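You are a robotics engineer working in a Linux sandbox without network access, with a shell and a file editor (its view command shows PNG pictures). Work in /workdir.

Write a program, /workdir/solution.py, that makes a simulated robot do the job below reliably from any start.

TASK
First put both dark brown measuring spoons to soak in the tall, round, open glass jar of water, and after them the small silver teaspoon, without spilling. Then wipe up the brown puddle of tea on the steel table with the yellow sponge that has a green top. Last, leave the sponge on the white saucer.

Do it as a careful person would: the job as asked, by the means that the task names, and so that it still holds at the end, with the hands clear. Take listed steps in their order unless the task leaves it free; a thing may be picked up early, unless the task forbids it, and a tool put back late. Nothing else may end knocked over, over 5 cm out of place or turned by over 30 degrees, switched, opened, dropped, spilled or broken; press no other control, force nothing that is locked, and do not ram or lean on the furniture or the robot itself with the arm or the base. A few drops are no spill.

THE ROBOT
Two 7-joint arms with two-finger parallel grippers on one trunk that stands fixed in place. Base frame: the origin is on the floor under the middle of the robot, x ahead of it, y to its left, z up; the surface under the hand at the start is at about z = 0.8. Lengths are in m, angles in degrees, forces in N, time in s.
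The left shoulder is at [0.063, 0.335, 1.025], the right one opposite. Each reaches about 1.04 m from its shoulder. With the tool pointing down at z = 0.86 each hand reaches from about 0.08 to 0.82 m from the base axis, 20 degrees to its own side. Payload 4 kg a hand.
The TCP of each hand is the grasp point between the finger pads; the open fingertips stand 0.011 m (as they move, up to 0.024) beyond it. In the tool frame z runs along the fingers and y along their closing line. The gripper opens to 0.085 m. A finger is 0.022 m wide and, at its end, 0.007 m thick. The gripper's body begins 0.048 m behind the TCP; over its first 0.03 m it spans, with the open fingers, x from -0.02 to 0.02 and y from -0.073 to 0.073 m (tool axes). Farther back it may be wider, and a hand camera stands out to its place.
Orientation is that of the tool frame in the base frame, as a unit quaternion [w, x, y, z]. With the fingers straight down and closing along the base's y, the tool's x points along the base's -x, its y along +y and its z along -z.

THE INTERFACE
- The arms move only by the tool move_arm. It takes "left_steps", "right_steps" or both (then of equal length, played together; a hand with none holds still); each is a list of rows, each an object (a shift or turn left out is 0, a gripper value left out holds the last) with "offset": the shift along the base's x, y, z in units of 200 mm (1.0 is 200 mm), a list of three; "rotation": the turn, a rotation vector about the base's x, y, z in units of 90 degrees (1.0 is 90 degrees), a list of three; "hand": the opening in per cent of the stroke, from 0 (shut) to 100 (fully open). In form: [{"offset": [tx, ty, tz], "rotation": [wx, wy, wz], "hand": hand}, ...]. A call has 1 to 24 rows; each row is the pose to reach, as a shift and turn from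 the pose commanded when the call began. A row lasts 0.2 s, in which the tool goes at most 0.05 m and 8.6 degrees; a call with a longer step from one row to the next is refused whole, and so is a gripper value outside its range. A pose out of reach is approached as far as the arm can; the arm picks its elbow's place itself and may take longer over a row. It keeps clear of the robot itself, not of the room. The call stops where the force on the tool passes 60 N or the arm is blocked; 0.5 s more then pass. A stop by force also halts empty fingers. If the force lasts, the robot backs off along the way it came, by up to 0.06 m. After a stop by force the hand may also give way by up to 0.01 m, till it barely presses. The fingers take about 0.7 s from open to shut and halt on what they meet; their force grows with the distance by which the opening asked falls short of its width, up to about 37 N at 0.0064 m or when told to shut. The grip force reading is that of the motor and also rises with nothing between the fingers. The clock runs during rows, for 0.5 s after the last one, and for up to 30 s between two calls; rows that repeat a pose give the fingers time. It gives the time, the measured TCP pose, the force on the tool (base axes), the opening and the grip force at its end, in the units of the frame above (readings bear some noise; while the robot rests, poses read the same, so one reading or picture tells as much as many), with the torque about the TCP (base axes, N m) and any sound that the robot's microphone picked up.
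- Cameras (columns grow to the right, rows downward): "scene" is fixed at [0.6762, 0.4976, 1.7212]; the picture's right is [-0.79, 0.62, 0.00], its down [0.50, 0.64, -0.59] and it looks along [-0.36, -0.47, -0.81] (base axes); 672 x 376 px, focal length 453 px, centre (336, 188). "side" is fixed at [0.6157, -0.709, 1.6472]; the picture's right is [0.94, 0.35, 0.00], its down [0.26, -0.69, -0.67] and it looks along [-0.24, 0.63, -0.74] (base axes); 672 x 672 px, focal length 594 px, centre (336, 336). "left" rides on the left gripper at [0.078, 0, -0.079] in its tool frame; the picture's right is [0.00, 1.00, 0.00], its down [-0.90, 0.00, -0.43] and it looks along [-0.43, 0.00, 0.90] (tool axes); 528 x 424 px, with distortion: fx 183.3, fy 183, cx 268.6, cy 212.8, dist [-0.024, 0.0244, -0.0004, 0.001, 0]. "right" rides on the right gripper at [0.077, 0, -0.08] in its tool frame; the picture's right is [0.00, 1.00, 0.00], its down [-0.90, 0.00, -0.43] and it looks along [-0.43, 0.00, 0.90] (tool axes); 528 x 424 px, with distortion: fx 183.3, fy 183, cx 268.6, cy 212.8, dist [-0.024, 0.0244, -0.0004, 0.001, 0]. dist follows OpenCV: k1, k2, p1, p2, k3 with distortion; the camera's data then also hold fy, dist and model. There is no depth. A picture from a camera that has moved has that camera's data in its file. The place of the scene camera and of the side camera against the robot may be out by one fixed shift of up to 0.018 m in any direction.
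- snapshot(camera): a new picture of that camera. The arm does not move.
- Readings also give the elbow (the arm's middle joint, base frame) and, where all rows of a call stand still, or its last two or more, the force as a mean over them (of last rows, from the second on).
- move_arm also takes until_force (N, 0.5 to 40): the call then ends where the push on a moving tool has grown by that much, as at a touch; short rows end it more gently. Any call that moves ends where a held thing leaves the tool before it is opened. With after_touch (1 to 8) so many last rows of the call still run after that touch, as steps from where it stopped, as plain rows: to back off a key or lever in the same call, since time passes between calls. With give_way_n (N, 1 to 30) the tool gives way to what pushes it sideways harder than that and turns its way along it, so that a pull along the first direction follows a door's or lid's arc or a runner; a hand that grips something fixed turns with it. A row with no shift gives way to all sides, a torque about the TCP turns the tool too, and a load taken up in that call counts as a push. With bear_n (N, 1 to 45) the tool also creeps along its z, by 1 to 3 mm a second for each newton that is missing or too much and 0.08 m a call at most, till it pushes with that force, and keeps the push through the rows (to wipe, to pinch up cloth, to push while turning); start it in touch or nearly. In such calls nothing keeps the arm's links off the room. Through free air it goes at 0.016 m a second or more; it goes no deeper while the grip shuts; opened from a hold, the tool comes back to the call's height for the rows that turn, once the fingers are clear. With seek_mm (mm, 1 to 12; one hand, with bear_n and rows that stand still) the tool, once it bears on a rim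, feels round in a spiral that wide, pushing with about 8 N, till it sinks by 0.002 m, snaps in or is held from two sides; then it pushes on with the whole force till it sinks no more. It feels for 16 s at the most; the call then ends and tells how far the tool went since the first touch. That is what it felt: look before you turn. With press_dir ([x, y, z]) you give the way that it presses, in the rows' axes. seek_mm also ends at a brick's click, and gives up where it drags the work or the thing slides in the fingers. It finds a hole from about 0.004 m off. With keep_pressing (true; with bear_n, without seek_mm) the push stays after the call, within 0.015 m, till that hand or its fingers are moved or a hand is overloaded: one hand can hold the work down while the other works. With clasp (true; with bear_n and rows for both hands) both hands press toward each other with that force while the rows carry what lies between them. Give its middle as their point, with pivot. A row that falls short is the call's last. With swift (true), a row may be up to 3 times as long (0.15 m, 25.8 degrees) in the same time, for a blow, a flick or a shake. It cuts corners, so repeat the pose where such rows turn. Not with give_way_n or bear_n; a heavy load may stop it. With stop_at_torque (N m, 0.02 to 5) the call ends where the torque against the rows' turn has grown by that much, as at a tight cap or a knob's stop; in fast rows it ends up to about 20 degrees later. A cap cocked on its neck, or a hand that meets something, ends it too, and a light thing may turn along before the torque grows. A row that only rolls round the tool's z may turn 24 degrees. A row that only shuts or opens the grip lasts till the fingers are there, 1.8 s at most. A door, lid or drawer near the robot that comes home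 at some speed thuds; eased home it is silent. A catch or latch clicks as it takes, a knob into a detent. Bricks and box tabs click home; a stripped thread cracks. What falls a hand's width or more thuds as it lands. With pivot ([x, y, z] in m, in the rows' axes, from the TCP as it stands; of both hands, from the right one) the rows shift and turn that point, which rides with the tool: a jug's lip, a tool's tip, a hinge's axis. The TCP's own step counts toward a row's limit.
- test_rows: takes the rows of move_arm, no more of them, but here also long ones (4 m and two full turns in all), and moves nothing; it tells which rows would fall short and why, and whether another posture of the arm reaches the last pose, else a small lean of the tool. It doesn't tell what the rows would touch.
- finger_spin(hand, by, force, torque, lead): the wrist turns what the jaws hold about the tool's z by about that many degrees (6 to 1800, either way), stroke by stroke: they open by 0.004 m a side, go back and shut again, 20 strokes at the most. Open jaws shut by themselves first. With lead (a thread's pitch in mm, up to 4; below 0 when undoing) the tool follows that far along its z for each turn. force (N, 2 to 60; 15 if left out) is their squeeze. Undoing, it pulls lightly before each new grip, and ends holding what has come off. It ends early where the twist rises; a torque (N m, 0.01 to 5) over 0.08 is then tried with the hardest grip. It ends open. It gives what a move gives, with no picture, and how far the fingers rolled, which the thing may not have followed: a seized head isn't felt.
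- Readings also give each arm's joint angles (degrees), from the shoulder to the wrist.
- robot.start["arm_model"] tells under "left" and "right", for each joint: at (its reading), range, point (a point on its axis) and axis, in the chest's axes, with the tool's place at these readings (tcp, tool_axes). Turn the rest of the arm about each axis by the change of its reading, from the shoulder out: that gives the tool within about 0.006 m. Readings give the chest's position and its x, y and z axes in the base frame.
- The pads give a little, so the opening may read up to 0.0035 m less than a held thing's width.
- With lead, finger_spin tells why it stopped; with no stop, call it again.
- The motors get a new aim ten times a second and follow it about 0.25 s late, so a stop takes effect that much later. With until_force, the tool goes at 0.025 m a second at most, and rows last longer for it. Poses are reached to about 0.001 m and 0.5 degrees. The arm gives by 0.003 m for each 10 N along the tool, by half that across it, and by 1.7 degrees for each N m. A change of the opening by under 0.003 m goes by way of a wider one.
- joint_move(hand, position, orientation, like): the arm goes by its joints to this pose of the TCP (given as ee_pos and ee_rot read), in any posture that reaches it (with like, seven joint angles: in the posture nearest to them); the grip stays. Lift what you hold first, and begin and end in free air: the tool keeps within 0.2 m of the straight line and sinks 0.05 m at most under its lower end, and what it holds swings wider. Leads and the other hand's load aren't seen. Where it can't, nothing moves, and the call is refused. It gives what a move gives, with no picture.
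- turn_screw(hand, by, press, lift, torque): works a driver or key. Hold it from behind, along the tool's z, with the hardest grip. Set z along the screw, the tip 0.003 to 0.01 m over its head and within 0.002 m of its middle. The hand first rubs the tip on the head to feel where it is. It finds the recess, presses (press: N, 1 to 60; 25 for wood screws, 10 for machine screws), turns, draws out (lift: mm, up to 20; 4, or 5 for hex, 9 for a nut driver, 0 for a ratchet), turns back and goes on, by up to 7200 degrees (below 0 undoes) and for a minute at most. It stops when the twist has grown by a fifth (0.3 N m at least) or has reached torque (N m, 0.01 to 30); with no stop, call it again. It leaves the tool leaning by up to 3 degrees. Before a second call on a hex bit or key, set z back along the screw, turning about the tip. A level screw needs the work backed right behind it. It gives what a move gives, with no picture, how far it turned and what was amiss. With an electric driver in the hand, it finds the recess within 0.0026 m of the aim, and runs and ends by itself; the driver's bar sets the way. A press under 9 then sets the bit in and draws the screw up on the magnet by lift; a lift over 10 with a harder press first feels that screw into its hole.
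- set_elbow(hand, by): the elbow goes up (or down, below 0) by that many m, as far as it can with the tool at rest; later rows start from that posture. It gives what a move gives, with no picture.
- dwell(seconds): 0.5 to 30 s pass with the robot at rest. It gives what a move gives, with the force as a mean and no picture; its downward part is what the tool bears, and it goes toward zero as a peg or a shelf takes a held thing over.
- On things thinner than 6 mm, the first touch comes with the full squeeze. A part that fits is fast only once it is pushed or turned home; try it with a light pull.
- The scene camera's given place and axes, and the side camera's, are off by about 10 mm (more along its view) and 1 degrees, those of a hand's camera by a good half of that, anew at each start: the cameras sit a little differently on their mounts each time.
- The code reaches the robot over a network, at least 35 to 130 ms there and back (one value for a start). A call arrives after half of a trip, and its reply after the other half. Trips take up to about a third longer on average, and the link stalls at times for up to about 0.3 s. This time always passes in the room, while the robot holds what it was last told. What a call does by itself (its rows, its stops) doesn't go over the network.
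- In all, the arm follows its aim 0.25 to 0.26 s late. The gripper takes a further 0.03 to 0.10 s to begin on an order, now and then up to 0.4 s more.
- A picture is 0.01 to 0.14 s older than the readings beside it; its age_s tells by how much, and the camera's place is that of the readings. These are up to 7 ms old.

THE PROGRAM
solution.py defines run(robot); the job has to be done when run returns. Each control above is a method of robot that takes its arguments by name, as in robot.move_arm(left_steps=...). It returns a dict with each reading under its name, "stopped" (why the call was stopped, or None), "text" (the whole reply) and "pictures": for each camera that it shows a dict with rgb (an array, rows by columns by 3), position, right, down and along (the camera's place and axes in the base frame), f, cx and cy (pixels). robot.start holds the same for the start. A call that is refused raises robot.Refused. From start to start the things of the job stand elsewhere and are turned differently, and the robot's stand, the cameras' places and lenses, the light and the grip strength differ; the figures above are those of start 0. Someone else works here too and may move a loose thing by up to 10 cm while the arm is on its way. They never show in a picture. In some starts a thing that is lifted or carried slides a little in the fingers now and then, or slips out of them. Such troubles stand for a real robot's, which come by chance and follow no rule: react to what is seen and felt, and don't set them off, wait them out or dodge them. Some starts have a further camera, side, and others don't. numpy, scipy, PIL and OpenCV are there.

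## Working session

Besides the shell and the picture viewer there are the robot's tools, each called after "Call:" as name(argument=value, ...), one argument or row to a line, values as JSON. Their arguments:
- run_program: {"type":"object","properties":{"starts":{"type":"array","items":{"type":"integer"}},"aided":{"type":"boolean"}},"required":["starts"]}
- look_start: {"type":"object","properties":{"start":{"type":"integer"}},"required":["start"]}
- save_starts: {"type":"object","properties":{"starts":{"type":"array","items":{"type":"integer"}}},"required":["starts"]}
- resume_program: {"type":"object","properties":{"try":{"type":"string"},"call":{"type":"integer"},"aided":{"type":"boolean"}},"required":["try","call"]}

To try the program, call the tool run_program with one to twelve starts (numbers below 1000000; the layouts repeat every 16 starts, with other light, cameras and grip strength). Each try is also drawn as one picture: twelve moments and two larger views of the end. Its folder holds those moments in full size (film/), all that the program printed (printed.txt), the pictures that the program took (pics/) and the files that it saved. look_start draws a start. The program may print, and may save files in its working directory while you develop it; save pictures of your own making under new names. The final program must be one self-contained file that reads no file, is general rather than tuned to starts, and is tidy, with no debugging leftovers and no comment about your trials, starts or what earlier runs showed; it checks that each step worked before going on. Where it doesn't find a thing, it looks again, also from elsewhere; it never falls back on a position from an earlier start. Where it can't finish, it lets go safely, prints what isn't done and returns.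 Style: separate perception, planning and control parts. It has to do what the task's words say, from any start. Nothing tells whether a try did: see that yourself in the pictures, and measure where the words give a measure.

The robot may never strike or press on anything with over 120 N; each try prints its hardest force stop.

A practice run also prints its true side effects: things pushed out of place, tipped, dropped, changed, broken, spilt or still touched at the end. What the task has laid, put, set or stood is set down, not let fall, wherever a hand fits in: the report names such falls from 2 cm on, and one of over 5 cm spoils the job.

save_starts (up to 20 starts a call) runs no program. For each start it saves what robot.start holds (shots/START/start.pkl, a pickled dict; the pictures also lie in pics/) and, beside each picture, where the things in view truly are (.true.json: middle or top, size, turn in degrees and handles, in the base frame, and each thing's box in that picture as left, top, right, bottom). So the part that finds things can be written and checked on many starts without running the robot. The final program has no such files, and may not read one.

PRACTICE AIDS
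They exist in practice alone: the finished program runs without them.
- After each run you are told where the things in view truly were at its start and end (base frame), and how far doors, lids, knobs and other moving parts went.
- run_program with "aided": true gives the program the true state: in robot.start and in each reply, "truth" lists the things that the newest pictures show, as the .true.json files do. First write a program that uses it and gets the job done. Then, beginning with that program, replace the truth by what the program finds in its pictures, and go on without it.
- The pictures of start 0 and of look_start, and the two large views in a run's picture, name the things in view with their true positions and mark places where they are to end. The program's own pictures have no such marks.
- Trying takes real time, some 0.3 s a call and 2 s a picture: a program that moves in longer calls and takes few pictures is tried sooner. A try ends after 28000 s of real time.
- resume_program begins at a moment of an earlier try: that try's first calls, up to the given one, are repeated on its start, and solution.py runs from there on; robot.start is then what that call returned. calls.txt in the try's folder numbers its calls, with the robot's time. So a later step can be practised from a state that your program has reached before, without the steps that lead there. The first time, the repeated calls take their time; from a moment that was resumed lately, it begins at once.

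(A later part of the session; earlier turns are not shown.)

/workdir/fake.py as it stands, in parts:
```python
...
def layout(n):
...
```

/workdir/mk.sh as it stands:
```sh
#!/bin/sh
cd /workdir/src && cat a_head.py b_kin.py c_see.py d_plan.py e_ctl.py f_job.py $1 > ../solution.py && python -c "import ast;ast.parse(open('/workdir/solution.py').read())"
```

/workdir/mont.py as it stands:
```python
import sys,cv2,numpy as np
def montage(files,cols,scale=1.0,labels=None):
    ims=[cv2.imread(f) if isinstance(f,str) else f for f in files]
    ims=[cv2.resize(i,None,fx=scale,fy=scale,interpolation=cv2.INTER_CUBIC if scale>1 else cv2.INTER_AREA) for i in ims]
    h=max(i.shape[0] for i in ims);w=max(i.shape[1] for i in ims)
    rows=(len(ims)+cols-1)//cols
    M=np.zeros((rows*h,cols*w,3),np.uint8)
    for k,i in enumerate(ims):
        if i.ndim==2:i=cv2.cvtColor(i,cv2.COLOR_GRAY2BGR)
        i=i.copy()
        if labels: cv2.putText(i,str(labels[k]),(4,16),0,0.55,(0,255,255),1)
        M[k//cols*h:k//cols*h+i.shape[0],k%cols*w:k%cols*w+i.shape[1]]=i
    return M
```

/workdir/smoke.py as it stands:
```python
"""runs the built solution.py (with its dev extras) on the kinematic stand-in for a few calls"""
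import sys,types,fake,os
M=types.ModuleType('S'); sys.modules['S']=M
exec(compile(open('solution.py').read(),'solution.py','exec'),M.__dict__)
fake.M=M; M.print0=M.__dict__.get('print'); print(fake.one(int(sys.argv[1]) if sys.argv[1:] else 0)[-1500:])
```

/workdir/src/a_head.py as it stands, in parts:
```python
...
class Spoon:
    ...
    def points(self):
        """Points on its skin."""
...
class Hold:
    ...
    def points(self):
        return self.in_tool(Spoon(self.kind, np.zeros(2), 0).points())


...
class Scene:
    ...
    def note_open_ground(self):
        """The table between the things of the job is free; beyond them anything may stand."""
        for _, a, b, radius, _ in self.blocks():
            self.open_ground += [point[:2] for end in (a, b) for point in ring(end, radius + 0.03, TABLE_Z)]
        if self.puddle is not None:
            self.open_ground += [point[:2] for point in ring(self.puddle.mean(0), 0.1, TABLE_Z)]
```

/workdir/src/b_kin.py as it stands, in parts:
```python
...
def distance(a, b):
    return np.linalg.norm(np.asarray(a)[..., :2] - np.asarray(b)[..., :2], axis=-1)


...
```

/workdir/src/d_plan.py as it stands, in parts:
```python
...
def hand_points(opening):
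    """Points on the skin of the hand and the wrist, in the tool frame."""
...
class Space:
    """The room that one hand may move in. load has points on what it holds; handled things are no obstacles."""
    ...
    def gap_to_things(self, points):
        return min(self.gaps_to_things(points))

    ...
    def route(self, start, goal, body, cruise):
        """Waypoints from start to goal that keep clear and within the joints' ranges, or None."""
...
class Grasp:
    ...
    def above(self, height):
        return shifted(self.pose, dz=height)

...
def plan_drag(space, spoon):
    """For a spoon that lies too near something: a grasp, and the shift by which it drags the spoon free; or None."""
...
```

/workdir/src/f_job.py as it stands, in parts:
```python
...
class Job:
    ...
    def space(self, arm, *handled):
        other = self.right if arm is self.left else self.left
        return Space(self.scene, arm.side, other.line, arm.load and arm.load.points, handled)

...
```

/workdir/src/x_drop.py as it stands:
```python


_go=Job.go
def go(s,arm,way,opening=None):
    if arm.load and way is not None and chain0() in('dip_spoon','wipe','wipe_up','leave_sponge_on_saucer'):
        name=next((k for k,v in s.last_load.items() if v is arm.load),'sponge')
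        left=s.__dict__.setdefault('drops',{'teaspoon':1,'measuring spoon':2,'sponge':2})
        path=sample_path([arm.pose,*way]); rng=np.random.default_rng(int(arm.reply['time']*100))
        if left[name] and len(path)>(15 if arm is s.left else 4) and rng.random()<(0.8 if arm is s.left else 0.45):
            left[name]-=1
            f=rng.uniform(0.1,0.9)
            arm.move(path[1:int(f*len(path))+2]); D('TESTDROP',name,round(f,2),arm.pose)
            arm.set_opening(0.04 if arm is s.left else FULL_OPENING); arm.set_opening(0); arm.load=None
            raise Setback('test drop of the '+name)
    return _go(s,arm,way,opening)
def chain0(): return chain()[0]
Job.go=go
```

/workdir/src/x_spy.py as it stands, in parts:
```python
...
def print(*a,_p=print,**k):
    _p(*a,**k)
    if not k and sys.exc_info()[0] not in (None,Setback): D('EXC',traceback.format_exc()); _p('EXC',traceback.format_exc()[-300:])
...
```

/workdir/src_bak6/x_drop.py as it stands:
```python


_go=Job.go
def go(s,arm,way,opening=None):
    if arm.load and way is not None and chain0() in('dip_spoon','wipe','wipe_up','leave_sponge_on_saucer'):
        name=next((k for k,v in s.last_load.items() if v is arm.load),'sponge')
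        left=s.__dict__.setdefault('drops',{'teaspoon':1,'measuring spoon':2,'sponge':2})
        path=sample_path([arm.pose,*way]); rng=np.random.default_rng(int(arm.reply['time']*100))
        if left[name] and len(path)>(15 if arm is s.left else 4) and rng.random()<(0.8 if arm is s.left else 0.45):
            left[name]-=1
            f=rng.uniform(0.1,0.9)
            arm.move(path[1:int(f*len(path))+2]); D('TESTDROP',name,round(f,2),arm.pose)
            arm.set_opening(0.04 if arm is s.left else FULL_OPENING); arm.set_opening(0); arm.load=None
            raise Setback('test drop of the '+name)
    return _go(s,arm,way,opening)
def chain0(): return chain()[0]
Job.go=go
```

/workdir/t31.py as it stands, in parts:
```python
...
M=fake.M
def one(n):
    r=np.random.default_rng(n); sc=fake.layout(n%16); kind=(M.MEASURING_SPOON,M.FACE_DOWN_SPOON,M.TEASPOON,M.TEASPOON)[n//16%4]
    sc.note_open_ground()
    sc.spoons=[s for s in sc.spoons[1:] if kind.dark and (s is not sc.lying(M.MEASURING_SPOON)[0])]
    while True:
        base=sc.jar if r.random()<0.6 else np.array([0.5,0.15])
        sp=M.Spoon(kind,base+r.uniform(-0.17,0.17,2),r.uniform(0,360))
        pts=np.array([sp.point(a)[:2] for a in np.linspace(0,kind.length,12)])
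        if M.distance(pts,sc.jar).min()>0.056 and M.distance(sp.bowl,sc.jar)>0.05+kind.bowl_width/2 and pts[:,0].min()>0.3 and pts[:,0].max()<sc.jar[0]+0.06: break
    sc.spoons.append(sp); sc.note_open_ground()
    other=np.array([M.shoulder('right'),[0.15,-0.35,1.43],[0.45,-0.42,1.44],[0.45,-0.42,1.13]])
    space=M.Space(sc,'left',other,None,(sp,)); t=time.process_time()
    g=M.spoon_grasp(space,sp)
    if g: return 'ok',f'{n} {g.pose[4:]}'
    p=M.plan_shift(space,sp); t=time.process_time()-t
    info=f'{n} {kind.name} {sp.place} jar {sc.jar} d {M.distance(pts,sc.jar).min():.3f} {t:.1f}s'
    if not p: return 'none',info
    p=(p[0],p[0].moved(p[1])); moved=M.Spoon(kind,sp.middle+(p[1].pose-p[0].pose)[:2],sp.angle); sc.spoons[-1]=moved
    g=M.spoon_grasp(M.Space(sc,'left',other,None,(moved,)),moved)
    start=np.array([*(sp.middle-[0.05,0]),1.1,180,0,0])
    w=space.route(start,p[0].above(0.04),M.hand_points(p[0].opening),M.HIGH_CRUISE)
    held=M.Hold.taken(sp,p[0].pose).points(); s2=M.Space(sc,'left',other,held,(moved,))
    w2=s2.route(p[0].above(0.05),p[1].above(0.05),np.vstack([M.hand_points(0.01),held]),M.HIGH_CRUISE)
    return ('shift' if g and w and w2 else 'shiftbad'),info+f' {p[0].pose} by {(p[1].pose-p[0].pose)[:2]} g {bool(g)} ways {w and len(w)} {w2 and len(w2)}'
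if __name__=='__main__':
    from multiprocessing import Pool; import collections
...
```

```bash
cd /workdir && python - <<'EOF'
s=open('t31.py').read()
i=s.index("    p=M.plan_shift"); j=s.index("if __name__")
s=s[:i]+'''    p=M.plan_drag(space,sp); t=time.process_time()-t
    info=f'{n} {kind.name} {kind.bowl_depth>0} {sp.place} jar {sc.jar} d {M.distance(pts,sc.jar).min():.3f} gap {space.gap_to_things(sp.points()):.3f} {t:.1f}s'
    if not p: return 'none',info
    start=np.array([*(sp.middle-[0.05,0]),1.1,180,0,0])
    w=space.route(start,p[0].above(0.04),M.hand_points(p[0].opening),M.HIGH_CRUISE)
    return ('drag' if w else 'dragbad'),info+f' {p[0].pose} {p[0].opening:.3f} by {p[1]} ways {w and len(w)}'
'''+s[j:]
open('t31.py','w').write(s)
EOF
timeout 550 python t31.py 192 | cut -c1-220
```

```text
Counter({'ok': 158, 'drag': 25, 'none': 9})
none 1 measuring spoon True [  0.476   0.098 147.312] jar [ 0.502 -0.013] d 0.080 gap -0.008 3.5s
drag 6 measuring spoon True [  0.566   0.243 134.819] jar [0.619 0.288] d 0.069 gap 0.010 3.9s [  0.508   0.301   0.831 315.     15.      0.   ] 0.000 by [-0.056 -0.021] ways 3
none 17 measuring spoon False [  0.385   0.17  132.509] jar [ 0.502 -0.013] d 0.124 gap -0.012 0.3s
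drag 25 measuring spoon False [  0.481   0.254 132.491] jar [0.651 0.35 ] d 0.190 gap 0.000 0.7s [  0.498   0.236   0.823 132.491   0.      0.   ] 0.026 by [0.09 0.  ] ways 1
drag 30 measuring spoon False [  0.705  -0.059 213.337] jar [0.729 0.08 ] d 0.103 gap 0.038 0.5s [  0.669  -0.082   0.826 213.337 -30.      0.   ] 0.026 by [-0.02  -0.035] ways 1
none 33 teaspoon True [ 0.525  0.126 91.53 ] jar [ 0.502 -0.013] d 0.073 gap -0.026 3.8s
drag 39 teaspoon True [  0.818   0.076 110.299] jar [0.805 0.2  ] d 0.059 gap 0.004 2.2s [ 0.793  0.112  0.831 45.    30.     0.   ] 0.000 by [-0.03  -0.052] ways 1
drag 59 teaspoon True [  0.561  -0.206 350.154] jar [ 0.677 -0.038] d 0.186 gap -0.016 2.1s [  0.598  -0.208   0.831 150.    -30.      0.   ] 0.000 by [0.13 0.  ] ways 1
drag 61 teaspoon True [  0.66    0.272 248.549] jar [0.731 0.252] d 0.074 gap 0.015 3.4s [ 0.636  0.226  0.831 15.    15.     0.   ] 0.000 by [-0.046  0.039] ways 3
none 65 measuring spoon True [  0.499   0.107 308.369] jar [ 0.502 -0.013] d 0.072 gap -0.016 3.3s
drag 68 measuring spoon True [  0.39    0.036 269.663] jar [0.6  0.05] d 0.210 gap -0.022 3.9s [ 0.39  -0.039  0.829 90.     0.     0.   ] 0.000 by [0.09 0.  ] ways 1
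none 69 measuring spoon True [  0.43    0.14  103.187] jar [0.539 0.283] d 0.140 gap -0.009 3.6s
drag 72 measuring spoon True [ 0.436  0.175 18.681] jar [0.742 0.368] d 0.271 gap -0.003 3.9s [ 0.465  0.185  0.823 18.681  0.     0.   ] 0.026 by [0.045 0.078] ways 1
drag 78 measuring spoon True [ 0.788  0.199 89.374] jar [0.729 0.08 ] d 0.063 gap -0.001 2.4s [  0.782   0.274   0.83   90.      0.    -15.   ] 0.000 by [-0.045  0.078] ways 3
none 81 measuring spoon False [  0.404   0.127 219.767] jar [ 0.502 -0.013] d 0.170 gap -0.009 0.7s
drag 84 measuring spoon False [  0.535   0.    267.706] jar [0.6  0.05] d 0.064 gap -0.000 1.1s [ 0.533 -0.037  0.825 87.706 15.     0.   ] 0.026 by [-0.04  0.  ] ways 3
drag 86 measuring spoon False [  0.39    0.189 134.116] jar [0.619 0.288] d 0.233 gap -0.013 0.5s [  0.387   0.192   0.823 134.116   0.      0.   ] 0.026 by [0.13 0.  ] ways 1
drag 93 measuring spoon False [  0.515   0.136 156.527] jar [0.731 0.252] d 0.201 gap 0.012 0.5s [  0.486   0.149   0.823 156.527   0.      0.   ] 0.026 by [0.046 0.039] ways 1
drag 108 teaspoon True [  0.545   0.02  126.228] jar [0.628 0.034] d 0.075 gap 0.016 2.9s [  0.514   0.064   0.831 300.     15.      0.   ] 0.000 by [-0.065  0.113] ways 3
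none 129 measuring spoon True [  0.412   0.122 321.321] jar [ 0.502 -0.013] d 0.078 gap -0.008 3.4s
drag 131 measuring spoon True [ 0.534  0.161 53.655] jar [0.695 0.229] d 0.105 gap -0.012 4.6s [ 0.553  0.186  0.823 53.655  0.     0.   ] 0.026 by [-0.016  0.089] ways 1
drag 132 measuring spoon True [  0.537   0.163 338.618] jar [0.6  0.05] d 0.082 gap -0.009 4.2s [  0.601   0.146   0.831 300.     30.      0.   ] 0.000 by [-0.065  0.113] ways 1
drag 137 measuring spoon True [  0.424   0.125 225.116] jar [0.651 0.35 ] d 0.225 gap -0.012 4.4s [ 0.371  0.072  0.829 45.     0.     0.   ] 0.000 by [-0.069 -0.058] ways 1
drag 138 measuring spoon True [ 0.531  0.201 60.807] jar [0.581 0.08 ] d 0.102 gap -0.014 4.5s [  0.547   0.228   0.823 240.807   0.      0.   ] 0.026 by [-0.016  0.089] ways 3
drag 140 measuring spoon True [ 0.541  0.22  80.347] jar [0.628 0.034] d 0.138 gap 0.000 4.6s [ 0.546  0.251  0.823 80.347  0.     0.   ] 0.026 by [0.056 0.021] ways 1
drag 141 measuring spoon True [ 0.669 -0.019 65.217] jar [0.731 0.252] d 0.186 gap -0.019 2.9s [  0.695   0.052   0.83  240.      0.     15.   ] 0.000 by [ 0.046 -0.039] ways 1
drag 147 measuring spoon False [  0.426   0.014 250.243] jar [0.695 0.229] d 0.268 gap -0.010 0.8s [  0.434   0.037   0.823 250.243   0.      0.   ] 0.026 by [-0.069 -0.058] ways 1
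none 149 measuring spoon False [  0.458   0.188 265.843] jar [0.539 0.283] d 0.074 gap 0.005 1.4s
drag 150 measuring spoon False [  0.555   0.32  219.798] jar [0.619 0.288] d 0.065 gap 0.006 0.8s [ 0.523  0.293  0.826 39.798 30.     0.   ] 0.026 by [-0.046  0.039] ways 3
drag 153 measuring spoon False [  0.515   0.018 308.375] jar [0.651 0.35 ] d 0.323 gap -0.002 0.7s [  0.534  -0.007   0.823 128.375   0.      0.   ] 0.026 by [0.09 0.  ] ways 1
none 154 measuring spoon False [  0.405   0.118 353.041] jar [0.581 0.08 ] d 0.086 gap -0.015 0.6s
drag 155 measuring spoon False [  0.617  -0.069 279.911] jar [ 0.677 -0.038] d 0.065 gap 0.005 0.8s [  0.601   0.021   0.825 279.911  30.      0.   ] 0.036 by [-0.038  0.014] ways 3
drag 178 teaspoon True [  0.346  -0.019 273.78 ] jar [0.726 0.331] d 0.476 gap -0.030 3.5s [  0.343   0.022   0.823 273.78    0.      0.   ] 0.025 by [0.13 0.  ] ways 1
drag 182 teaspoon True [  0.557   0.28  107.213] jar [0.619 0.288] d 0.062 gap 0.003 4.9s [  0.535   0.316   0.83  135.      0.    -30.   ] 0.000 by [-0.056 -0.021] ways 3
```

```bash
cd /workdir && ./mk.sh "x_spy.py x_drop.py" && timeout 250 python smoke.py 3 | tail -12 | cut -c1-200; timeout 300 python fake.py | grep -v "carry\|dip " | cut -c1-200
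```

```text
  dip [  0.6785   0.2176   0.9916 300.      92.8774   0.    ] bz 0.846 1.1s
  wind [  0.348   0.078   0.872 180.      0.      0.   ] [[0.59, 0.26, 1.19, 282.15, 86.44, 0.0], [0.68, 0.22, 1.18, 300.0, 92.88, 0.0]] 0.2s
  carry over -0.053 max -0.053 end -0.196 mean+ 0.000 n 30 top 1.09 0.8s
  dip [  0.6728   0.2195   0.9901 300.      91.5255   0.    ] bz 0.929 1.3s
  carry over -0.071 max -0.018 end -0.201 mean+ 0.000 n 73 top 1.11 0.2s
  Setback: test drop of the teaspoon.
  dip [  0.6728   0.2195   0.9901 300.      91.5255   0.    ] bz 0.929 1.3s
  carry over -0.071 max -0.018 end -0.201 mean+ 0.000 n 73 top 1.11 0.2s
  Setback: test drop of the sponge.
  Setback: test drop of the sponge.
  The job is done.
  t 514.0999999999997
== 0 t 234 cpu 11
  The job is done.
== 1 t 236 cpu 13
  wind [  0.299   0.128   0.872 180.     -0.      0.   ] [[0.41, 0.03, 1.19, 253.27, 85.23, 0.0], [0.5, -0.02, 1.18, 270.0, 92.88, 0.0]] 0.2s
  wind [  0.513   0.152   0.868 -92.545  -0.      0.   ] [[0.43, 0.13, 0.92, -160.93, -7.22, 0.0], [0.34, 0.08, 0.89, -146.06, -3.04, 0.0], [0.3, -0.11, 0.86, -142.17, 0.57, 0.0], [0.44, -0.19, 0.92, 
  The job is done.
== 2 t 249 cpu 12
  The job is done.
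== 3 t 239 cpu 9
  The job is done.
== 4 t 228 cpu 12
  wind [  0.399   0.178   0.872 180.      0.      0.   ] [[0.51, 0.09, 1.19, 261.67, 85.18, 0.0], [0.59, 0.04, 1.18, 280.0, 92.88, 0.0]] 0.3s
  wind [   0.393    0.058    0.868 -143.13    -0.       0.   ] [[0.52, -0.18, 0.89, -135.23, -8.35, 0.0], [0.69, -0.09, 0.89, -136.52, 3.13, 0.0], [0.7, -0.03, 0.86, -165.0, 0.0, 0.0]] 0.5s
  wind [   0.701   -0.032    0.875 -165.       0.       0.   ] [[0.66, -0.12, 0.88, -152.65, -5.2, 0.0], [0.59, -0.09, 0.97, -150.0, 0.0, 0.0]] 0.0s
  The job is done.
== 5 t 240 cpu 9
  odd teaspoon skew 12 [0. 0.]
  The job is done.
== 6 t 243 cpu 10
  The job is done.
== 7 t 239 cpu 9
  wind [  0.806   0.2     1.06  330.     75.877   0.   ] [[0.64, 0.32, 1.06, 275.71, -2.65, 0.0], [0.73, 0.24, 1.08, 180.0, -12.0, 0.0]] 0.1s
  wind [  0.799   0.176   1.068 310.     87.877   0.   ] [[0.66, 0.12, 1.08, 278.68, 17.29, 0.0], [0.66, 0.16, 1.07, 250.22, -10.82, 0.0], [0.78, 0.28, 1.06, 135.0, -25.0, 0.0]] 0.2s
  wind [  0.78    0.187   1.07  330.     91.525  -0.   ] [[0.66, 0.31, 1.06, 280.68, 2.13, -0.0], [0.73, 0.24, 1.08, 180.0, -12.0, 0.0]] 0.1s
  The job is done.
== 8 t 243 cpu 10
  wind [  0.743   0.368   1.06  340.     75.877   0.   ] [[0.64, 0.4, 1.08, 312.97, 21.97, 0.0], [0.68, 0.4, 1.08, 180.0, -12.0, 0.0]] 0.1s
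  wind [  0.737   0.346   1.067 320.     87.877   0.   ] [[0.6, 0.47, 1.06, 272.0, -0.06, 0.0], [0.68, 0.42, 1.08, 180.0, -12.0, 0.0]] 0.1s
  wind [  0.718   0.357   1.07  320.     91.525   0.   ] [[0.63, 0.51, 1.08, 319.81, 29.31, 0.0], [0.7, 0.42, 1.07, 219.97, -10.42, 0.0], [0.68, 0.4, 1.08, 180.0, -12.0, 0.0]] 0.1s
  The job is done.
== 9 t 240 cpu 8
  The job is done.
== 10 t 226 cpu 10
  wind [  0.349   0.128   0.872 180.     -0.      0.   ] [[0.52, 0.17, 1.15, 276.0, 58.12, 0.0], [0.6, 0.12, 1.18, 251.47, 82.14, 0.0], [0.57, 0.07, 1.18, 290.0, 92.88, 0.0]] 0.1s
  The job is done.
== 11 t 234 cpu 10
  wind [  0.677  -0.039   1.06  300.     75.877   0.   ] [[0.55, 0.09, 1.06, 254.28, -5.66, 0.0], [0.64, -0.01, 1.08, 180.0, -12.0, 0.0]] 0.1s
  wind [  0.667  -0.06    1.068 300.     87.877   0.   ] [[0.58, 0.11, 1.07, 305.63, 27.33, 0.0], [0.64, 0.01, 1.08, 180.0, -12.0, 0.0]] 0.1s
  wind [  0.655  -0.048   1.07  300.     91.525   0.   ] [[0.56, 0.08, 1.06, 253.83, 0.9, 0.0], [0.65, 0.0, 1.08, 165.0, -12.0, 0.0]] 0.1s
  The job is done.
== 12 t 230 cpu 11
  wind [  0.349   0.128   0.872 180.      0.      0.   ] [[0.54, 0.07, 1.19, 263.54, 85.97, 0.0], [0.62, 0.02, 1.18, 280.0, 92.88, 0.0]] 0.3s
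  wind [   0.46    -0.012    0.868 -192.319   -0.       0.   ] [[0.48, -0.07, 0.85, -222.86, 2.58, 0.0], [0.61, -0.16, 0.89, -216.61, -4.95, 0.0], [0.69, -0.11, 0.86, -240.0, 0.0, 0.0]] 0.1s
  The job is done.
== 13 t 238 cpu 10
  wind [  0.731   0.252   1.06  310.     75.877   0.   ] [[0.62, 0.29, 1.08, 287.6, 19.68, 0.0], [0.68, 0.28, 1.08, 180.0, -12.0, 0.0]] 0.1s
  wind [  0.725   0.228   1.068 310.     87.877   0.   ] [[0.68, 0.31, 1.07, 296.29, 22.44, 0.0], [0.69, 0.32, 1.07, 219.97, -10.47, 0.0], [0.68, 0.31, 1.08, 180.0, -12.0, 0.0]] 0.1s
  wind [  0.708   0.242   1.07  310.     91.525   0.   ] [[0.67, 0.31, 1.07, 296.58, 24.12, 0.0], [0.68, 0.29, 1.08, 180.0, -12.0, 0.0]] 0.1s
  The job is done.
== 14 t 235 cpu 10
  wind [  0.729   0.079   1.06  290.     75.877  -0.   ] [[0.63, 0.22, 1.07, 300.98, 23.19, -0.0], [0.69, 0.11, 1.08, 180.0, -12.0, 0.0]] 0.1s
  wind [  0.719   0.058   1.068 300.     87.877   0.   ] [[0.6, 0.19, 1.06, 256.16, -2.39, 0.0], [0.68, 0.13, 1.08, 180.0, -12.0, 0.0]] 0.1s
  wind [  0.707   0.07    1.07  300.     91.525   0.   ] [[0.6, 0.2, 1.06, 256.8, -1.16, 0.0], [0.69, 0.11, 1.08, 180.0, -12.0, 0.0]] 0.1s
  The job is done.
== 15 t 244 cpu 11
  wind [  0.727  -0.01    1.06  290.     75.877   0.   ] [[0.57, 0.12, 1.06, 248.27, -5.76, 0.0], [0.66, 0.03, 1.08, 180.0, -12.0, 0.0]] 0.1s
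  wind [  0.717  -0.031   1.068 300.     87.877   0.   ] [[0.61, 0.1, 1.06, 253.25, -0.28, 0.0], [0.69, 0.06, 1.08, 165.0, -12.0, 0.0]] 0.1s
  odd teaspoon skew 12 [0. 0.]
  wind [  0.705  -0.019   1.07  300.     91.525   0.   ] [[0.58, 0.11, 1.06, 257.12, -0.94, 0.0], [0.67, 0.03, 1.08, 180.0, -12.0, 0.0]] 0.1s
  The job is done.
```

```bash
cd /workdir && python - <<'EOF'
from t33 import *
for n in range(16):
    sc=fake.layout(n); sc.note_open_ground()
    print(n,[round(M.Space(sc,'left',other,None,(sp,)).gap_to_things(sp.points()),3).item() for sp in sc.spoons],end='; ')
EOF
```

```text
0 [0.019, 0.031, 0.021]; 1 [0.015, 0.012, 0.118]; 2 [0.031, 0.031, 0.176]; 3 [0.031, 0.031, 0.235]; 4 [0.031, 0.031, 0.086]; 5 [0.031, 0.031, 0.038]; 6 [0.031, 0.031, 0.128]; 7 [0.031, 0.031, 0.1]; 8 [0.031, 0.031, 0.073]; 9 [0.031, 0.031, 0.07]; 10 [0.031, 0.023, 0.152]; 11 [0.031, 0.031, 0.066]; 12 [0.031, 0.031, 0.313]; 13 [0.031, 0.031, 0.255]; 14 [0.031, 0.031, 0.281]; 15 [0.031, 0.031, 0.163]; 
```

Call:
run_program(
  starts=[55,58,60,65,61,62],
  aided=true,
)

```text
start 55: the program ran to its end; ended at 855 s after 354 calls; force stops 0; side effects: none; picture: runs/026_start55/film.png
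truly, at the start (base frame, m): measuring spoon middle [0.472, 0.149, 0.803], turned 0.0 degrees; glass storage jar middle [0.805, 0.2, 0.882], turned 140.0 degrees; measuring spoon middle [0.469, 0.078, 0.803], turned 0.0 degrees; teaspoon middle [0.458, 0.314, 0.807], turned 135.0 degrees; sponge middle [0.432, -0.153, 0.816]; saucer middle [0.521, -0.435, 0.81], turned -1.0 degrees
truly, at the end (base frame, m): measuring spoon middle [0.814, 0.196, 0.886], turned 147.0 degrees; glass storage jar middle [0.805, 0.2, 0.882], turned 140.0 degrees; measuring spoon middle [0.801, 0.174, 0.893], turned 151.0 degrees; teaspoon middle [0.821, 0.205, 0.874], turned 79.0 degrees; sponge middle [0.522, -0.434, 0.827]; saucer middle [0.521, -0.435, 0.81], turned -1.0 degrees; soaking tub middle [0.507, 0.655, 0.847], turned -89.0 degrees
truly, parts that move: front handle of the herb box turns from 0 (shut) to 95 (open) degrees: 0 at the start, 0 to 0 on the way, 0 at the end; front handle of the second large storage box turns from 0 (shut) to 95 (open) degrees: 0 at the start, 0 to 0 on the way, 0 at the end; front handle of the first large storage box turns from 0 (shut) to 95 (open) degrees: 0 at the start, 0 to 0 on the way, 0 at the end
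Setback: test drop of the measuring spoon.
Setback: test drop of the measuring spoon.
Setback: the left arm did not arrive: what it held slipped out.
Setback: test drop of the teaspoon.
Setback: the left arm did not arrive: what it held slipped out.
The job is done.
t 854.5

start 58: the program ran to its end; ended at 1582 s after 649 calls; force stops 0; side effects: none; picture: runs/026_start58/film.png
truly, at the start (base frame, m): measuring spoon middle [0.423, 0.199, 0.803], turned 0.0 degrees; glass storage jar middle [0.581, 0.08, 0.882], turned 170.0 degrees; measuring spoon middle [0.42, 0.128, 0.803], turned 0.0 degrees; teaspoon middle [0.434, 0.432, 0.807], turned 96.0 degrees; sponge middle [0.365, 0.003, 0.816]; saucer middle [0.526, -0.405, 0.81], turned -67.0 degrees
truly, at the end (base frame, m): measuring spoon middle [0.582, 0.07, 0.886], turned 103.0 degrees; glass storage jar middle [0.581, 0.08, 0.882], turned 170.0 degrees; measuring spoon middle [0.296, 0.17, 0.81], turned 18.0 degrees; teaspoon middle [0.434, 0.432, 0.807], turned 96.0 degrees; sponge middle [0.526, -0.405, 0.827]; saucer middle [0.526, -0.405, 0.81], turned -67.0 degrees; soaking tub middle [0.457, 0.705, 0.847], turned -89.0 degrees; rock sugar tub middle [0.7, -0.56, 0.835], turned -87.0 degrees
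truly, parts that move: front handle of the herb box turns from 0 (shut) to 95 (open) degrees: 0 at the start, 0 to 0 on the way, 0 at the end; front handle of the second large storage box turns from 0 (shut) to 95 (open) degrees: 0 at the start, 0 to 0 on the way, 0 at the end; front handle of the first large storage box turns from 0 (shut) to 95 (open) degrees: 0 at the start, 0 to 0 on the way, 0 at the end
Setback: the left arm did not arrive: what it held slipped out.
Setback: test drop of the measuring spoon.
Setback: the left arm did not arrive: what it held slipped out.
Setback: test drop of the measuring spoon.
Setback: the fingers missed the measuring spoon.
Setback: no measuring spoon is found.
Setback: no measuring spoon is found.
Setback: the fingers missed the measuring spoon.
Setback: no measuring spoon is found.
Setback: the measuring spoon is not where it was.
Setback: no measuring spoon is found.
Setback: no measuring spoon is found.
Setback: no measuring spoon is found.
Setback: the measuring spoon is not where it was.
Setback: test drop of the sponge.
Setback: test drop of the sponge.
Not done: put all the spoons to soak.
t 1582.4

start 60: the program ran to its end; ended at 1454 s after 649 calls; force stops 0; side effects: none; picture: runs/026_start60/film.png
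truly, at the start (base frame, m): measuring spoon middle [0.423, 0.199, 0.803], turned 0.0 degrees; glass storage jar middle [0.628, 0.034, 0.882], turned 119.0 degrees; measuring spoon middle [0.42, 0.128, 0.803], turned 0.0 degrees; teaspoon middle [0.469, 0.539, 0.807], turned 176.0 degrees; sponge middle [0.46, -0.012, 0.816]; saucer middle [0.523, -0.381, 0.81], turned -146.0 degrees
truly, at the end (base frame, m): measuring spoon middle [0.497, -0.112, 0.825], turned 118.0 degrees; glass storage jar middle [0.628, 0.034, 0.882], turned 119.0 degrees; measuring spoon middle [0.632, 0.025, 0.886], turned 104.0 degrees; teaspoon middle [0.633, 0.024, 0.867], turned 161.0 degrees; sponge middle [0.492, -0.114, 0.816]; saucer middle [0.523, -0.381, 0.81], turned -146.0 degrees; soaking tub middle [0.457, 0.705, 0.847], turned -89.0 degrees; rock sugar tub middle [0.7, -0.56, 0.835], turned -87.0 degrees
truly, parts that move: front handle of the herb box turns from 0 (shut) to 95 (open) degrees: 0 at the start, 0 to 0 on the way, 0 at the end
Setback: test drop of the measuring spoon.
Setback: test drop of the measuring spoon.
Setback: test drop of the teaspoon.
Setback: the sponge does not sit well in the fingers.
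Setback: the sponge does not sit well in the fingers.
Setback: the sponge does not sit well in the fingers.
Setback: the sponge does not sit well in the fingers.
Setback: the sponge does not sit well in the fingers.
Setback: the sponge does not sit well in the fingers.
Setback: the sponge does not sit well in the fingers.
Setback: the sponge is not found.
Setback: the sponge does not sit well in the fingers.
Setback: test drop of the sponge.
Setback: the sponge does not sit well in the fingers.
Setback: the sponge does not sit well in the fingers.
Setback: the sponge does not sit well in the fingers.
Setback: the sponge does not sit well in the fingers.
Not done: wipe up the tea; leave the sponge on the saucer.
t 1453.8

start 65: the program ran to its end; ended at 971 s after 424 calls; force stops 0; side effects: none; picture: runs/026_start65/film.png
truly, at the start (base frame, m): measuring spoon middle [0.372, 0.199, 0.803], turned 0.0 degrees; glass storage jar middle [0.502, -0.013, 0.882], turned 173.0 degrees; measuring spoon middle [0.369, 0.128, 0.803], turned 0.0 degrees; teaspoon middle [0.392, 0.393, 0.807], turned 130.0 degrees; sponge middle [0.513, 0.152, 0.816]; saucer middle [0.438, -0.464, 0.81], turned -74.0 degrees
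truly, at the end (base frame, m): measuring spoon middle [0.512, -0.017, 0.887], turned 116.0 degrees; glass storage jar middle [0.502, -0.013, 0.882], turned 173.0 degrees; measuring spoon middle [0.501, -0.02, 0.922], turned 120.0 degrees; teaspoon middle [0.504, -0.015, 0.86], turned 44.0 degrees; sponge middle [0.439, -0.464, 0.827]; saucer middle [0.438, -0.464, 0.81], turned -74.0 degrees; rock sugar tub middle [0.65, -0.56, 0.835], turned -87.0 degrees; soaking tub middle [0.407, 0.705, 0.847], turned -89.0 degrees
truly, parts that move: front handle of the herb box turns from 0 (shut) to 95 (open) degrees: 0 at the start, 0 to 0 on the way, 0 at the end; kettle switch turns from 0 (shut) to 14 (open) degrees: 0 at the start, 0 to 0 on the way, 0 at the end
Setback: test drop of the measuring spoon.
Setback: test drop of the measuring spoon.
Setback: the left arm did not arrive: what it held slipped out.
Setback: the left arm did not arrive: what it held slipped out.
Setback: test drop of the teaspoon.
Setback: test drop of the sponge.
Setback: test drop of the sponge.
The job is done.
t 971.1

start 61: the program ran to its end; ended at 559 s after 248 calls; force stops 0; side effects: none; picture: runs/026_start61/film.png
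truly, at the start (base frame, m): measuring spoon middle [0.473, 0.149, 0.803], turned 0.0 degrees; glass storage jar middle [0.731, 0.252, 0.882], turned -31.0 degrees; measuring spoon middle [0.47, 0.078, 0.803], turned 0.0 degrees; teaspoon middle [0.445, 0.451, 0.807], turned 23.0 degrees; sponge middle [0.628, -0.05, 0.816]; saucer middle [0.566, -0.416, 0.81], turned 67.0 degrees
truly, at the end (base frame, m): measuring spoon middle [0.739, 0.247, 0.886], turned 133.0 degrees; glass storage jar middle [0.731, 0.252, 0.882], turned -31.0 degrees; measuring spoon middle [0.735, 0.212, 0.896], turned 144.0 degrees; teaspoon middle [0.743, 0.248, 0.865], turned 93.0 degrees; sponge middle [0.565, -0.417, 0.827]; saucer middle [0.567, -0.416, 0.81], turned 67.0 degrees; soaking tub middle [0.507, 0.655, 0.847], turned -89.0 degrees
truly, parts that move: front handle of the herb box turns from 0 (shut) to 95 (open) degrees: 0 at the start, 0 to 0 on the way, 0 at the end; front handle of the second large storage box turns from 0 (shut) to 95 (open) degrees: 0 at the start, 0 to 0 on the way, 0 at the end
Setback: test drop of the teaspoon.
Setback: test drop of the sponge.
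Setback: test drop of the sponge.
The job is done.
t 558.6

start 62: the program ran to its end; ended at 1405 s after 591 calls; force stops 0; side effects: none; picture: runs/026_start62/film.png
truly, at the start (base frame, m): measuring spoon middle [0.422, 0.199, 0.803], turned 0.0 degrees; glass storage jar middle [0.729, 0.08, 0.882], turned -165.0 degrees; measuring spoon middle [0.419, 0.128, 0.803], turned 0.0 degrees; teaspoon middle [0.403, 0.536, 0.807], turned -2.0 degrees; sponge middle [0.346, -0.058, 0.816]; saucer middle [0.438, -0.348, 0.81], turned -26.0 degrees
truly, at the end (base frame, m): measuring spoon middle [0.733, 0.05, 0.893], turned 105.0 degrees; glass storage jar middle [0.727, 0.079, 0.882], turned -166.0 degrees; measuring spoon middle [0.735, 0.082, 0.895], turned 115.0 degrees; teaspoon middle [0.728, 0.061, 0.866], turned 175.0 degrees; sponge middle [0.439, -0.348, 0.827]; saucer middle [0.438, -0.348, 0.81], turned -26.0 degrees; soaking tub middle [0.457, 0.705, 0.847], turned -89.0 degrees; rock sugar tub middle [0.7, -0.56, 0.835], turned -87.0 degrees
truly, parts that move: front handle of the herb box turns from 0 (shut) to 95 (open) degrees: 0 at the start, 0 to 0 on the way, 0 at the end; front handle of the second large storage box turns from 0 (shut) to 95 (open) degrees: 0 at the start, 0 to 0 on the way, 0 at the end
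Setback: test drop of the measuring spoon.
Setback: test drop of the measuring spoon.
Setback: the left arm did not arrive: what it held slipped out.
Setback: the left arm did not arrive: what it held slipped out.
Setback: the left arm did not arrive: what it held slipped out.
Setback: the fingers missed the measuring spoon.
Setback: the fingers missed the measuring spoon.
Setback: the fingers missed the measuring spoon.
Setback: test drop of the teaspoon.
Setback: no teaspoon is found.
Setback: test drop of the sponge.
Setback: test drop of the sponge.
The job is done.
t 1404.6
```

```bash
cd /workdir && for s in 55 58 62 65; do echo == $s; grep -B3 "slipped out" runs/026_start$s/dbg.txt | grep -v "truth\|pic" | cut -c1-230; done; echo; grep -n "TESTDROP\|SETBACK\|find_standing\|plan_drag" runs/026_start60/dbg.txt | cut -c1-260 | head -24
```

```text
== 55
    plan_dip Dip(release=array([ 0.7939, 0.1824, 0.9876, 310. , 87.8774, 0. ]), spot=array([-0.0127, -0.0159]), bowl_z=np.float64(0.8415457597947866)) (1.1s)
   356.2 dip_spoon      l 15   p[0.4353, 0.0867, 1.1292] q[42, 18, 14, 69, -4, 93, -58] F[-1.1, -0.9, 0.3] w0.0199 g26.5  
   358.8 dip_spoon      l 15   p[0.4962, 0.1053, 1.1302] q[41, 26, 26, 60, -11, 97, -102] F[-0.2, 0.3, 0.9] w0.0 g21.9 stopped in row 10 (left hand): the held thing left the tool; the commanded pose  
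SETBACK the left arm did not arrive: what it held slipped out
--
   648.2 shut_fingers   l  3   p[0.6908, 0.1978, 0.8247] q[29, 57, 44, 70, -48, 63, -116] F[0.1, 0.8, -0.1] w0.0424 g0.2  
   649.4 shut_fingers   l  1   p[0.691, 0.1975, 0.826] q[29, 57, 44, 70, -48, 63, -117] F[0.1, -0.4, 3.1] w0.0028 g21.8  
   651.6 pinch          l  6   p[0.6916, 0.1972, 0.8751] q[29, 53, 45, 67, -45, 68, -119] F[0.1, -0.3, -0.2] w0.0 g21.8 stopped in row 6 (left hand): the held thing left the tool; the commanded pose i 
SETBACK the left arm did not arrive: what it held slipped out
== 58
   156.2 shut_fingers   l  3   p[0.3487, 0.1282, 0.8241] q[35, 26, 1, 122, -1, 32, -34] F[0.5, 0.3, 0.0] w0.0357 g0.1  
   157.2 shut_fingers   l  1   p[0.3488, 0.1281, 0.8242] q[35, 26, 1, 122, -1, 32, -34] F[-1.5, 0.5, -0.6] w0.0201 g32.4  
   159.0 pinch          l  6   p[0.3487, 0.1286, 0.8733] q[36, 20, 1, 119, -1, 41, -34] F[-1.6, 0.9, 0.3] w0.0 g26.9  
SETBACK the left arm did not arrive: what it held slipped out
--
   329.8 shut_fingers   l  3   p[0.3841, 0.1724, 0.8239] q[22, 27, -5, 120, 4, 32, 15] F[0.1, 0.1, 0.3] w0.0366 g0.0  
   331.0 shut_fingers   l  1   p[0.3838, 0.1726, 0.8241] q[22, 27, -5, 120, 4, 32, 15] F[-0.3, 0.2, 1.1] w0.0204 g33.5  
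   332.8 pinch          l  6   p[0.3833, 0.1743, 0.8746] q[21, 21, -6, 117, 3, 42, 16] F[-0.2, 0.1, -0.1] w0.0 g23.5  
SETBACK the left arm did not arrive: what it held slipped out
== 62
   271.7 shut_fingers   l  3   p[0.5516, 0.0341, 0.823] q[44, 49, 24, 76, -21, 59, -128] F[-0.2, 0.4, 0.7] w0.0359 g0.0  
   272.9 shut_fingers   l  1   p[0.5515, 0.0345, 0.8239] q[43, 49, 24, 76, -21, 59, -128] F[0.6, 1.0, 1.7] w0.0199 g41.5  
   274.7 pinch          l  6   p[0.551, 0.0341, 0.8744] q[44, 46, 25, 73, -19, 65, -129] F[0.7, -0.3, 0.9] w0.0 g32.9  
SETBACK the left arm did not arrive: what it held slipped out
--
   390.9 shut_fingers   l  3   p[0.6129, 0.1447, 0.8229] q[32, 51, 27, 74, -24, 61, -77] F[-0.2, -0.1, 0.2] w0.0356 g0.1  
   392.1 shut_fingers   l  1   p[0.6131, 0.1445, 0.824] q[32, 51, 27, 74, -24, 61, -77] F[1.1, 0.1, 2.1] w0.0201 g41.7  
   394.0 pinch          l  6   p[0.6131, 0.1441, 0.8744] q[33, 47, 28, 71, -22, 67, -79] F[-0.1, 0.1, -0.3] w0.0 g33.7  
SETBACK the left arm did not arrive: what it held slipped out
--
   549.8 pinch          l  6   p[0.6154, 0.1373, 0.8719] q[35, 49, 33, 70, -26, 68, -101] F[-0.4, 0.1, 0.0] w0.0202 g41.9  
    plan_dip Dip(release=array([ 0.7487, 0.0845, 0.9875, 320. , 87.337 , 0. ]), spot=array([ 0.0287, -0.0032]), bowl_z=np.float64(0.8407569184619952)) (1.3s)
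   553.6 dip_spoon      l 13   p[0.6214, 0.1375, 1.0464] q[29, 39, 33, 54, -28, 89, -105] F[0.1, 1.7, 2.5] w0.0001 g30.1 stopped in row 10 (left hand): the held thing left the tool; the commanded pose  
SETBACK the left arm did not arrive: what it held slipped out
== 65
   264.6 shut_fingers   l  3   p[0.3742, -0.0206, 0.8265] q[62, 40, 2, 98, 24, 49, -118] F[0.4, -0.1, 0.1] w0.0356 g0.0  
   265.8 shut_fingers   l  1   p[0.3742, -0.0206, 0.8265] q[62, 40, 2, 98, 24, 49, -118] F[-0.6, 0.5, 0.5] w0.0202 g39.2  
   267.6 pinch          l  6   p[0.3739, -0.0204, 0.8764] q[62, 35, 2, 95, 22, 56, -115] F[-0.2, 0.6, 0.7] w0.0002 g31.7  
SETBACK the left arm did not arrive: what it held slipped out
--
   372.7 pinch          l  6   p[0.2806, 0.125, 0.8739] q[42, 15, 0, 127, 0, 38, -28] F[0.1, 0.0, -0.1] w0.0199 g38.8  
    plan_dip Dip(release=array([ 0.505 , -0.0276, 0.9763, 280. , 70.337 , 0. ]), spot=array([-0.0028, 0.0158]), bowl_z=np.float64(0.8322601673818509)) (1.0s)
   376.4 dip_spoon      l 12   p[0.3805, 0.0876, 0.9986] q[28, 28, 5, 83, -18, 89, -35] F[0.5, 1.7, 0.3] w0.0002 g27.9 stopped in row 9 (left hand): the held thing left the tool; the commanded pose i 
SETBACK the left arm did not arrive: what it held slipped out

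45:TESTDROP measuring spoon 0.49 [  0.4799   0.1226   1.0797 237.486   -0.1004   0.0551]
48:SETBACK test drop of the measuring spoon
81:    find_standing [] (0.5s)
92:    plan_drag [Grasp(pose=array([ 0.395 , 0.1201, 0.8234, 179.8716, 0. , 0. ]), opening=np.float64(0.0257)), [-0.0689 0.0579]] (5.7s)
121:TESTDROP measuring spoon 0.48 [  0.4559   0.0881   1.1031 233.3075  37.6636  -0.1146]
124:SETBACK test drop of the measuring spoon
155:    find_standing [] (0.6s)
164:SETBACK the measuring spoon is not where it was
173:SETBACK the measuring spoon is not where it was
228:    find_standing [[[-0.004 0.032 0.821 ] [ 0.012 -0.048 0.9701]], [[-0.004 0.028 0.843 ] [ 0.012 -0.052 0.9921]]] (2.0s)
237:SETBACK the measuring spoon is not where it was
246:SETBACK the measuring spoon is not where it was
255:SETBACK the measuring spoon is not where it was
264:SETBACK the measuring spoon is not where it was
272:    find_standing [[[-0.004 0.024 0.843 ] [ 0.012 -0.048 0.9962]]] (2.7s)
297:TESTDROP teaspoon 0.9 [  0.5981   0.0554   1.0961 282.8037  86.495    0.105 ]
300:SETBACK test drop of the teaspoon
331:    find_standing [[[-0.008 0.024 0.843 ] [ 0.02 -0.056 0.9904]], [[-0.008 0.016 0.865 ] [ 0.012 -0.056 1.0177]]] (3.0s)
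340:SETBACK the teaspoon is not where it was
350:SETBACK the teaspoon is not where it was
360:SETBACK the teaspoon is not where it was
369:    find_standing [[[-0.008 0.028 0.821 ] [ 0.016 -0.052 0.9691]], [[-0. 0.02 0.865 ] [ 0.008 -0.052 1.0188]]] (3.9s)
392:SETBACK the sponge does not sit well in the fingers
438:SETBACK the sponge does not sit well in the fingers
```

```bash
cd /workdir && grep -n "TESTDROP\|SETBACK\|possible_spoons\|plan_drag\|spoon_grasp" runs/026_start58/dbg.txt | grep -v "teaspoon" | cut -c1-260 | head -70; cat showlog.py
```

```text
23:    possible_spoons [[2.090, measuring spoon[ 0.4188  0.1281 -0.1942]], [2.052, measuring spoon[0.4215 0.1988 0.3515]]] (7.0s)
32:    possible_spoons [[1.893, measuring spoon[0.4228 0.1991 0.1505]], [1.089, measuring spoon[ 0.4186  0.1279 -1.0181]]] (2.8s)
34:    spoon_grasp Grasp(pose=array([ 0.3518, 0.1989, 0.8226, 180.1505, 0. , 0. ]), opening=np.float64(0.035695652173913045)) (0.0s)
87:    possible_spoons [[1.815, measuring spoon[0.4199 0.1283 0.0789]]] (1.1s)
89:    spoon_grasp Grasp(pose=array([ 0.3489, 0.1282, 0.8226, 180.0789, 0. , 0. ]), opening=np.float64(0.035695652173913045)) (0.0s)
103:    possible_spoons [[1.820, measuring spoon[ 0.4196  0.1281 -0.0074]]] (0.9s)
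105:    spoon_grasp Grasp(pose=array([ 0.3486, 0.1281, 0.8226, 179.9926, 0. , 0. ]), opening=np.float64(0.035695652173913045)) (0.0s)
115:SETBACK the left arm did not arrive: what it held slipped out
117:SETBACK the left arm did not arrive: stopped in row 1 (left hand): the held thing left the tool; the commanded pose is now the measured one
139:    possible_spoons [[2.035, measuring spoon[0.4173 0.1324 4.3461]]] (4.4s)
155:    possible_spoons [[1.867, measuring spoon[0.4175 0.1328 4.6458]]] (1.1s)
157:    spoon_grasp Grasp(pose=array([ 0.3468, 0.1271, 0.8226, 184.6458, 0. , 0. ]), opening=np.float64(0.035695652173913045)) (0.0s)
170:TESTDROP measuring spoon 0.82 [  0.5427   0.0977   1.1809 292.8401  87.708    0.2292]
173:SETBACK test drop of the measuring spoon
196:    possible_spoons [[1.942, measuring spoon down[  0.4337   0.1228 314.9288]], [0.562, measuring spoon down[ 0.4145  0.0486 16.1053]]] (8.3s)
212:    possible_spoons [[1.711, measuring spoon down[  0.4332   0.1231 315.0829]], [0.411, measuring spoon[ 0.4101  0.0507 18.1115]]] (1.6s)
214:    spoon_grasp Grasp(pose=array([ 0.3829, 0.1732, 0.8226, 135.0829, 0. , 0. ]), opening=np.float64(0.035695652173913045)) (0.0s)
224:SETBACK the left arm did not arrive: what it held slipped out
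226:SETBACK the left arm did not arrive: stopped in row 2 (left hand): the held thing left the tool; the commanded pose is now the measured one
248:    possible_spoons [[2.006, measuring spoon down[  0.4296   0.1298 314.4012]]] (8.5s)
264:    possible_spoons [[1.741, measuring spoon down[  0.4293   0.1301 314.8069]], [0.427, measuring spoon[ 0.4075  0.0541 21.2009]]] (1.6s)
266:    spoon_grasp Grasp(pose=array([ 0.3792, 0.1804, 0.8226, 134.8069, 0. , 0. ]), opening=np.float64(0.035695652173913045)) (0.0s)
279:TESTDROP measuring spoon 0.22 [  0.3543   0.1808   0.9817 192.9654  31.2136   0.3146]
282:SETBACK test drop of the measuring spoon
305:    possible_spoons [[1.002, measuring spoon down[ 0.2979  0.1724 16.0503]], [0.448, measuring spoon[ 0.2998  0.0664 93.3145]]] (7.0s)
321:    possible_spoons [[0.699, measuring spoon down[ 0.3     0.1678 22.0586]], [0.529, measuring spoon[ 0.288   0.1742 10.4371]]] (1.8s)
323:SETBACK the measuring spoon is not where it was
330:    possible_spoons [[1.014, measuring spoon down[ 0.2974  0.1748 13.3473]]] (1.9s)
332:    spoon_grasp Grasp(pose=array([ 0.2283, 0.1584, 0.8226, 193.3473, 0. , 0. ]), opening=np.float64(0.035695652173913045)) (0.0s)
342:SETBACK the fingers missed the measuring spoon
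366:    possible_spoons [[1.251, measuring spoon down[0.2949 0.1771 7.2687]], [0.784, measuring spoon[ 0.3131  0.1717 25.0302]], [0.438, measuring spoon[  0.2999   0.2254 273.9935]]] (8.7s)
382:    possible_spoons [[0.926, measuring spoon down[0.2856 0.1741 5.1207]], [0.450, measuring spoon[ 0.2125  0.27   84.5104]]] (2.4s)
384:SETBACK the measuring spoon is not where it was
391:    possible_spoons [[0.999, measuring spoon down[ 0.2978  0.1669 19.4611]]] (2.2s)
393:SETBACK the measuring spoon is not where it was
400:    possible_spoons [[0.815, measuring spoon down[0.2934 0.1773 7.1282]], [0.547, measuring spoon down[  0.287    0.2648 265.5522]]] (2.0s)
402:SETBACK the measuring spoon is not where it was
410:    possible_spoons [[0.881, measuring spoon down[ 0.2959  0.1677 17.6548]]] (2.1s)
412:SETBACK the measuring spoon is not where it was
413:SETBACK no measuring spoon is found
437:    possible_spoons [[1.065, measuring spoon down[ 0.2972  0.1675 18.422 ]], [0.438, measuring spoon[ 0.2994  0.0696 92.2146]]] (7.6s)
453:    possible_spoons [[0.908, measuring spoon down[0.285  0.1742 5.1336]], [0.726, measuring spoon down[ 0.3003  0.1686 18.7381]]] (2.7s)
455:SETBACK the measuring spoon is not where it was
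462:    possible_spoons [[0.958, measuring spoon down[0.2949 0.1756 9.666 ]]] (2.1s)
464:SETBACK the measuring spoon is not where it was
471:    possible_spoons [[0.468, measuring spoon[  0.2266   0.1449 273.0083]]] (2.3s)
473:SETBACK the measuring spoon is not where it was
474:SETBACK no measuring spoon is found
497:    possible_spoons [[1.223, measuring spoon down[0.2948 0.177  7.3865]], [0.737, measuring spoon[ 0.3129  0.1709 24.7409]]] (10.2s)
513:    possible_spoons [[0.733, measuring spoon down[0.2863 0.1747 4.7136]], [0.550, measuring spoon down[  0.2076   0.2515 273.3248]]] (2.7s)
515:SETBACK the measuring spoon is not where it was
522:    possible_spoons [[1.033, measuring spoon down[0.2982 0.1759 8.513 ]]] (2.4s)
524:    spoon_grasp Grasp(pose=array([ 0.2318, 0.1659, 0.8241, 188.513 , 10. , 0. ]), opening=np.float64(0.035695652173913045)) (0.0s)
535:SETBACK the fingers missed the measuring spoon
558:    possible_spoons [[1.076, measuring spoon down[ 0.2957  0.1669 19.5824]], [0.439, measuring spoon[ 0.3     0.0706 91.8836]]] (7.4s)
574:    possible_spoons [[0.677, measuring spoon down[ 0.2977  0.1683 19.8071]], [0.568, measuring spoon[0.2886 0.1767 7.8611]]] (1.7s)
576:SETBACK the measuring spoon is not where it was
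583:    possible_spoons [[0.958, measuring spoon down[0.2942 0.1769 8.3409]]] (1.6s)
585:SETBACK the measuring spoon is not where it was
592:    possible_spoons [[0.448, measuring spoon[ 0.2073  0.0184 58.7714]], [0.444, measuring spoon down[ 0.2851  0.0912 87.9625]]] (1.6s)
594:SETBACK the measuring spoon is not where it was
595:SETBACK no measuring spoon is found
618:    possible_spoons [[1.247, measuring spoon down[0.2926 0.1765 8.9092]]] (8.3s)
634:    possible_spoons [[0.838, measuring spoon down[ 0.2976  0.1636 25.4163]]] (1.8s)
636:SETBACK the measuring spoon is not where it was
643:    possible_spoons [[1.017, measuring spoon down[0.2952 0.1764 9.0264]]] (2.5s)
645:    spoon_grasp Grasp(pose=array([ 0.2289, 0.1659, 0.8241, 189.0264, 10. , 0. ]), opening=np.float64(0.035695652173913045)) (0.0s)
659:    possible_spoons [[0.777, measuring spoon down[0.2942 0.1771 8.8818]]] (2.2s)
661:SETBACK the measuring spoon is not where it was
685:    possible_spoons [[1.100, measuring spoon down[ 0.2957  0.1672 20.5211]], [0.419, measuring spoon[ 0.2997  0.0697 92.3015]]] (7.7s)
import sys,pickle
from mont import *
def load(d):
    L=pickle.load(open(d+'/log.pkl','rb'))
    for e in L:
        if e['pic']['rgb'].ndim<3: e['pic']['rgb']=cv2.imdecode(e['pic']['rgb'],1)
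    return L
def bgr(e,g=0.7):
    a=e['pic']['rgb'][...,::-1]
    return np.clip(255*(a/255.)**g,0,255).astype(np.uint8)
if __name__=='__main__':
    L=load(sys.argv[1]); idx=[int(x) for x in sys.argv[4:]] or range(len(L))
    cv2.imwrite('v/a.png',montage([bgr(L[i]) for i in idx],int(sys.argv[2]),float(sys.argv[3]),[f"{i} {L[i]['cam']} {L[i]['tag']}" for i in idx]))
```

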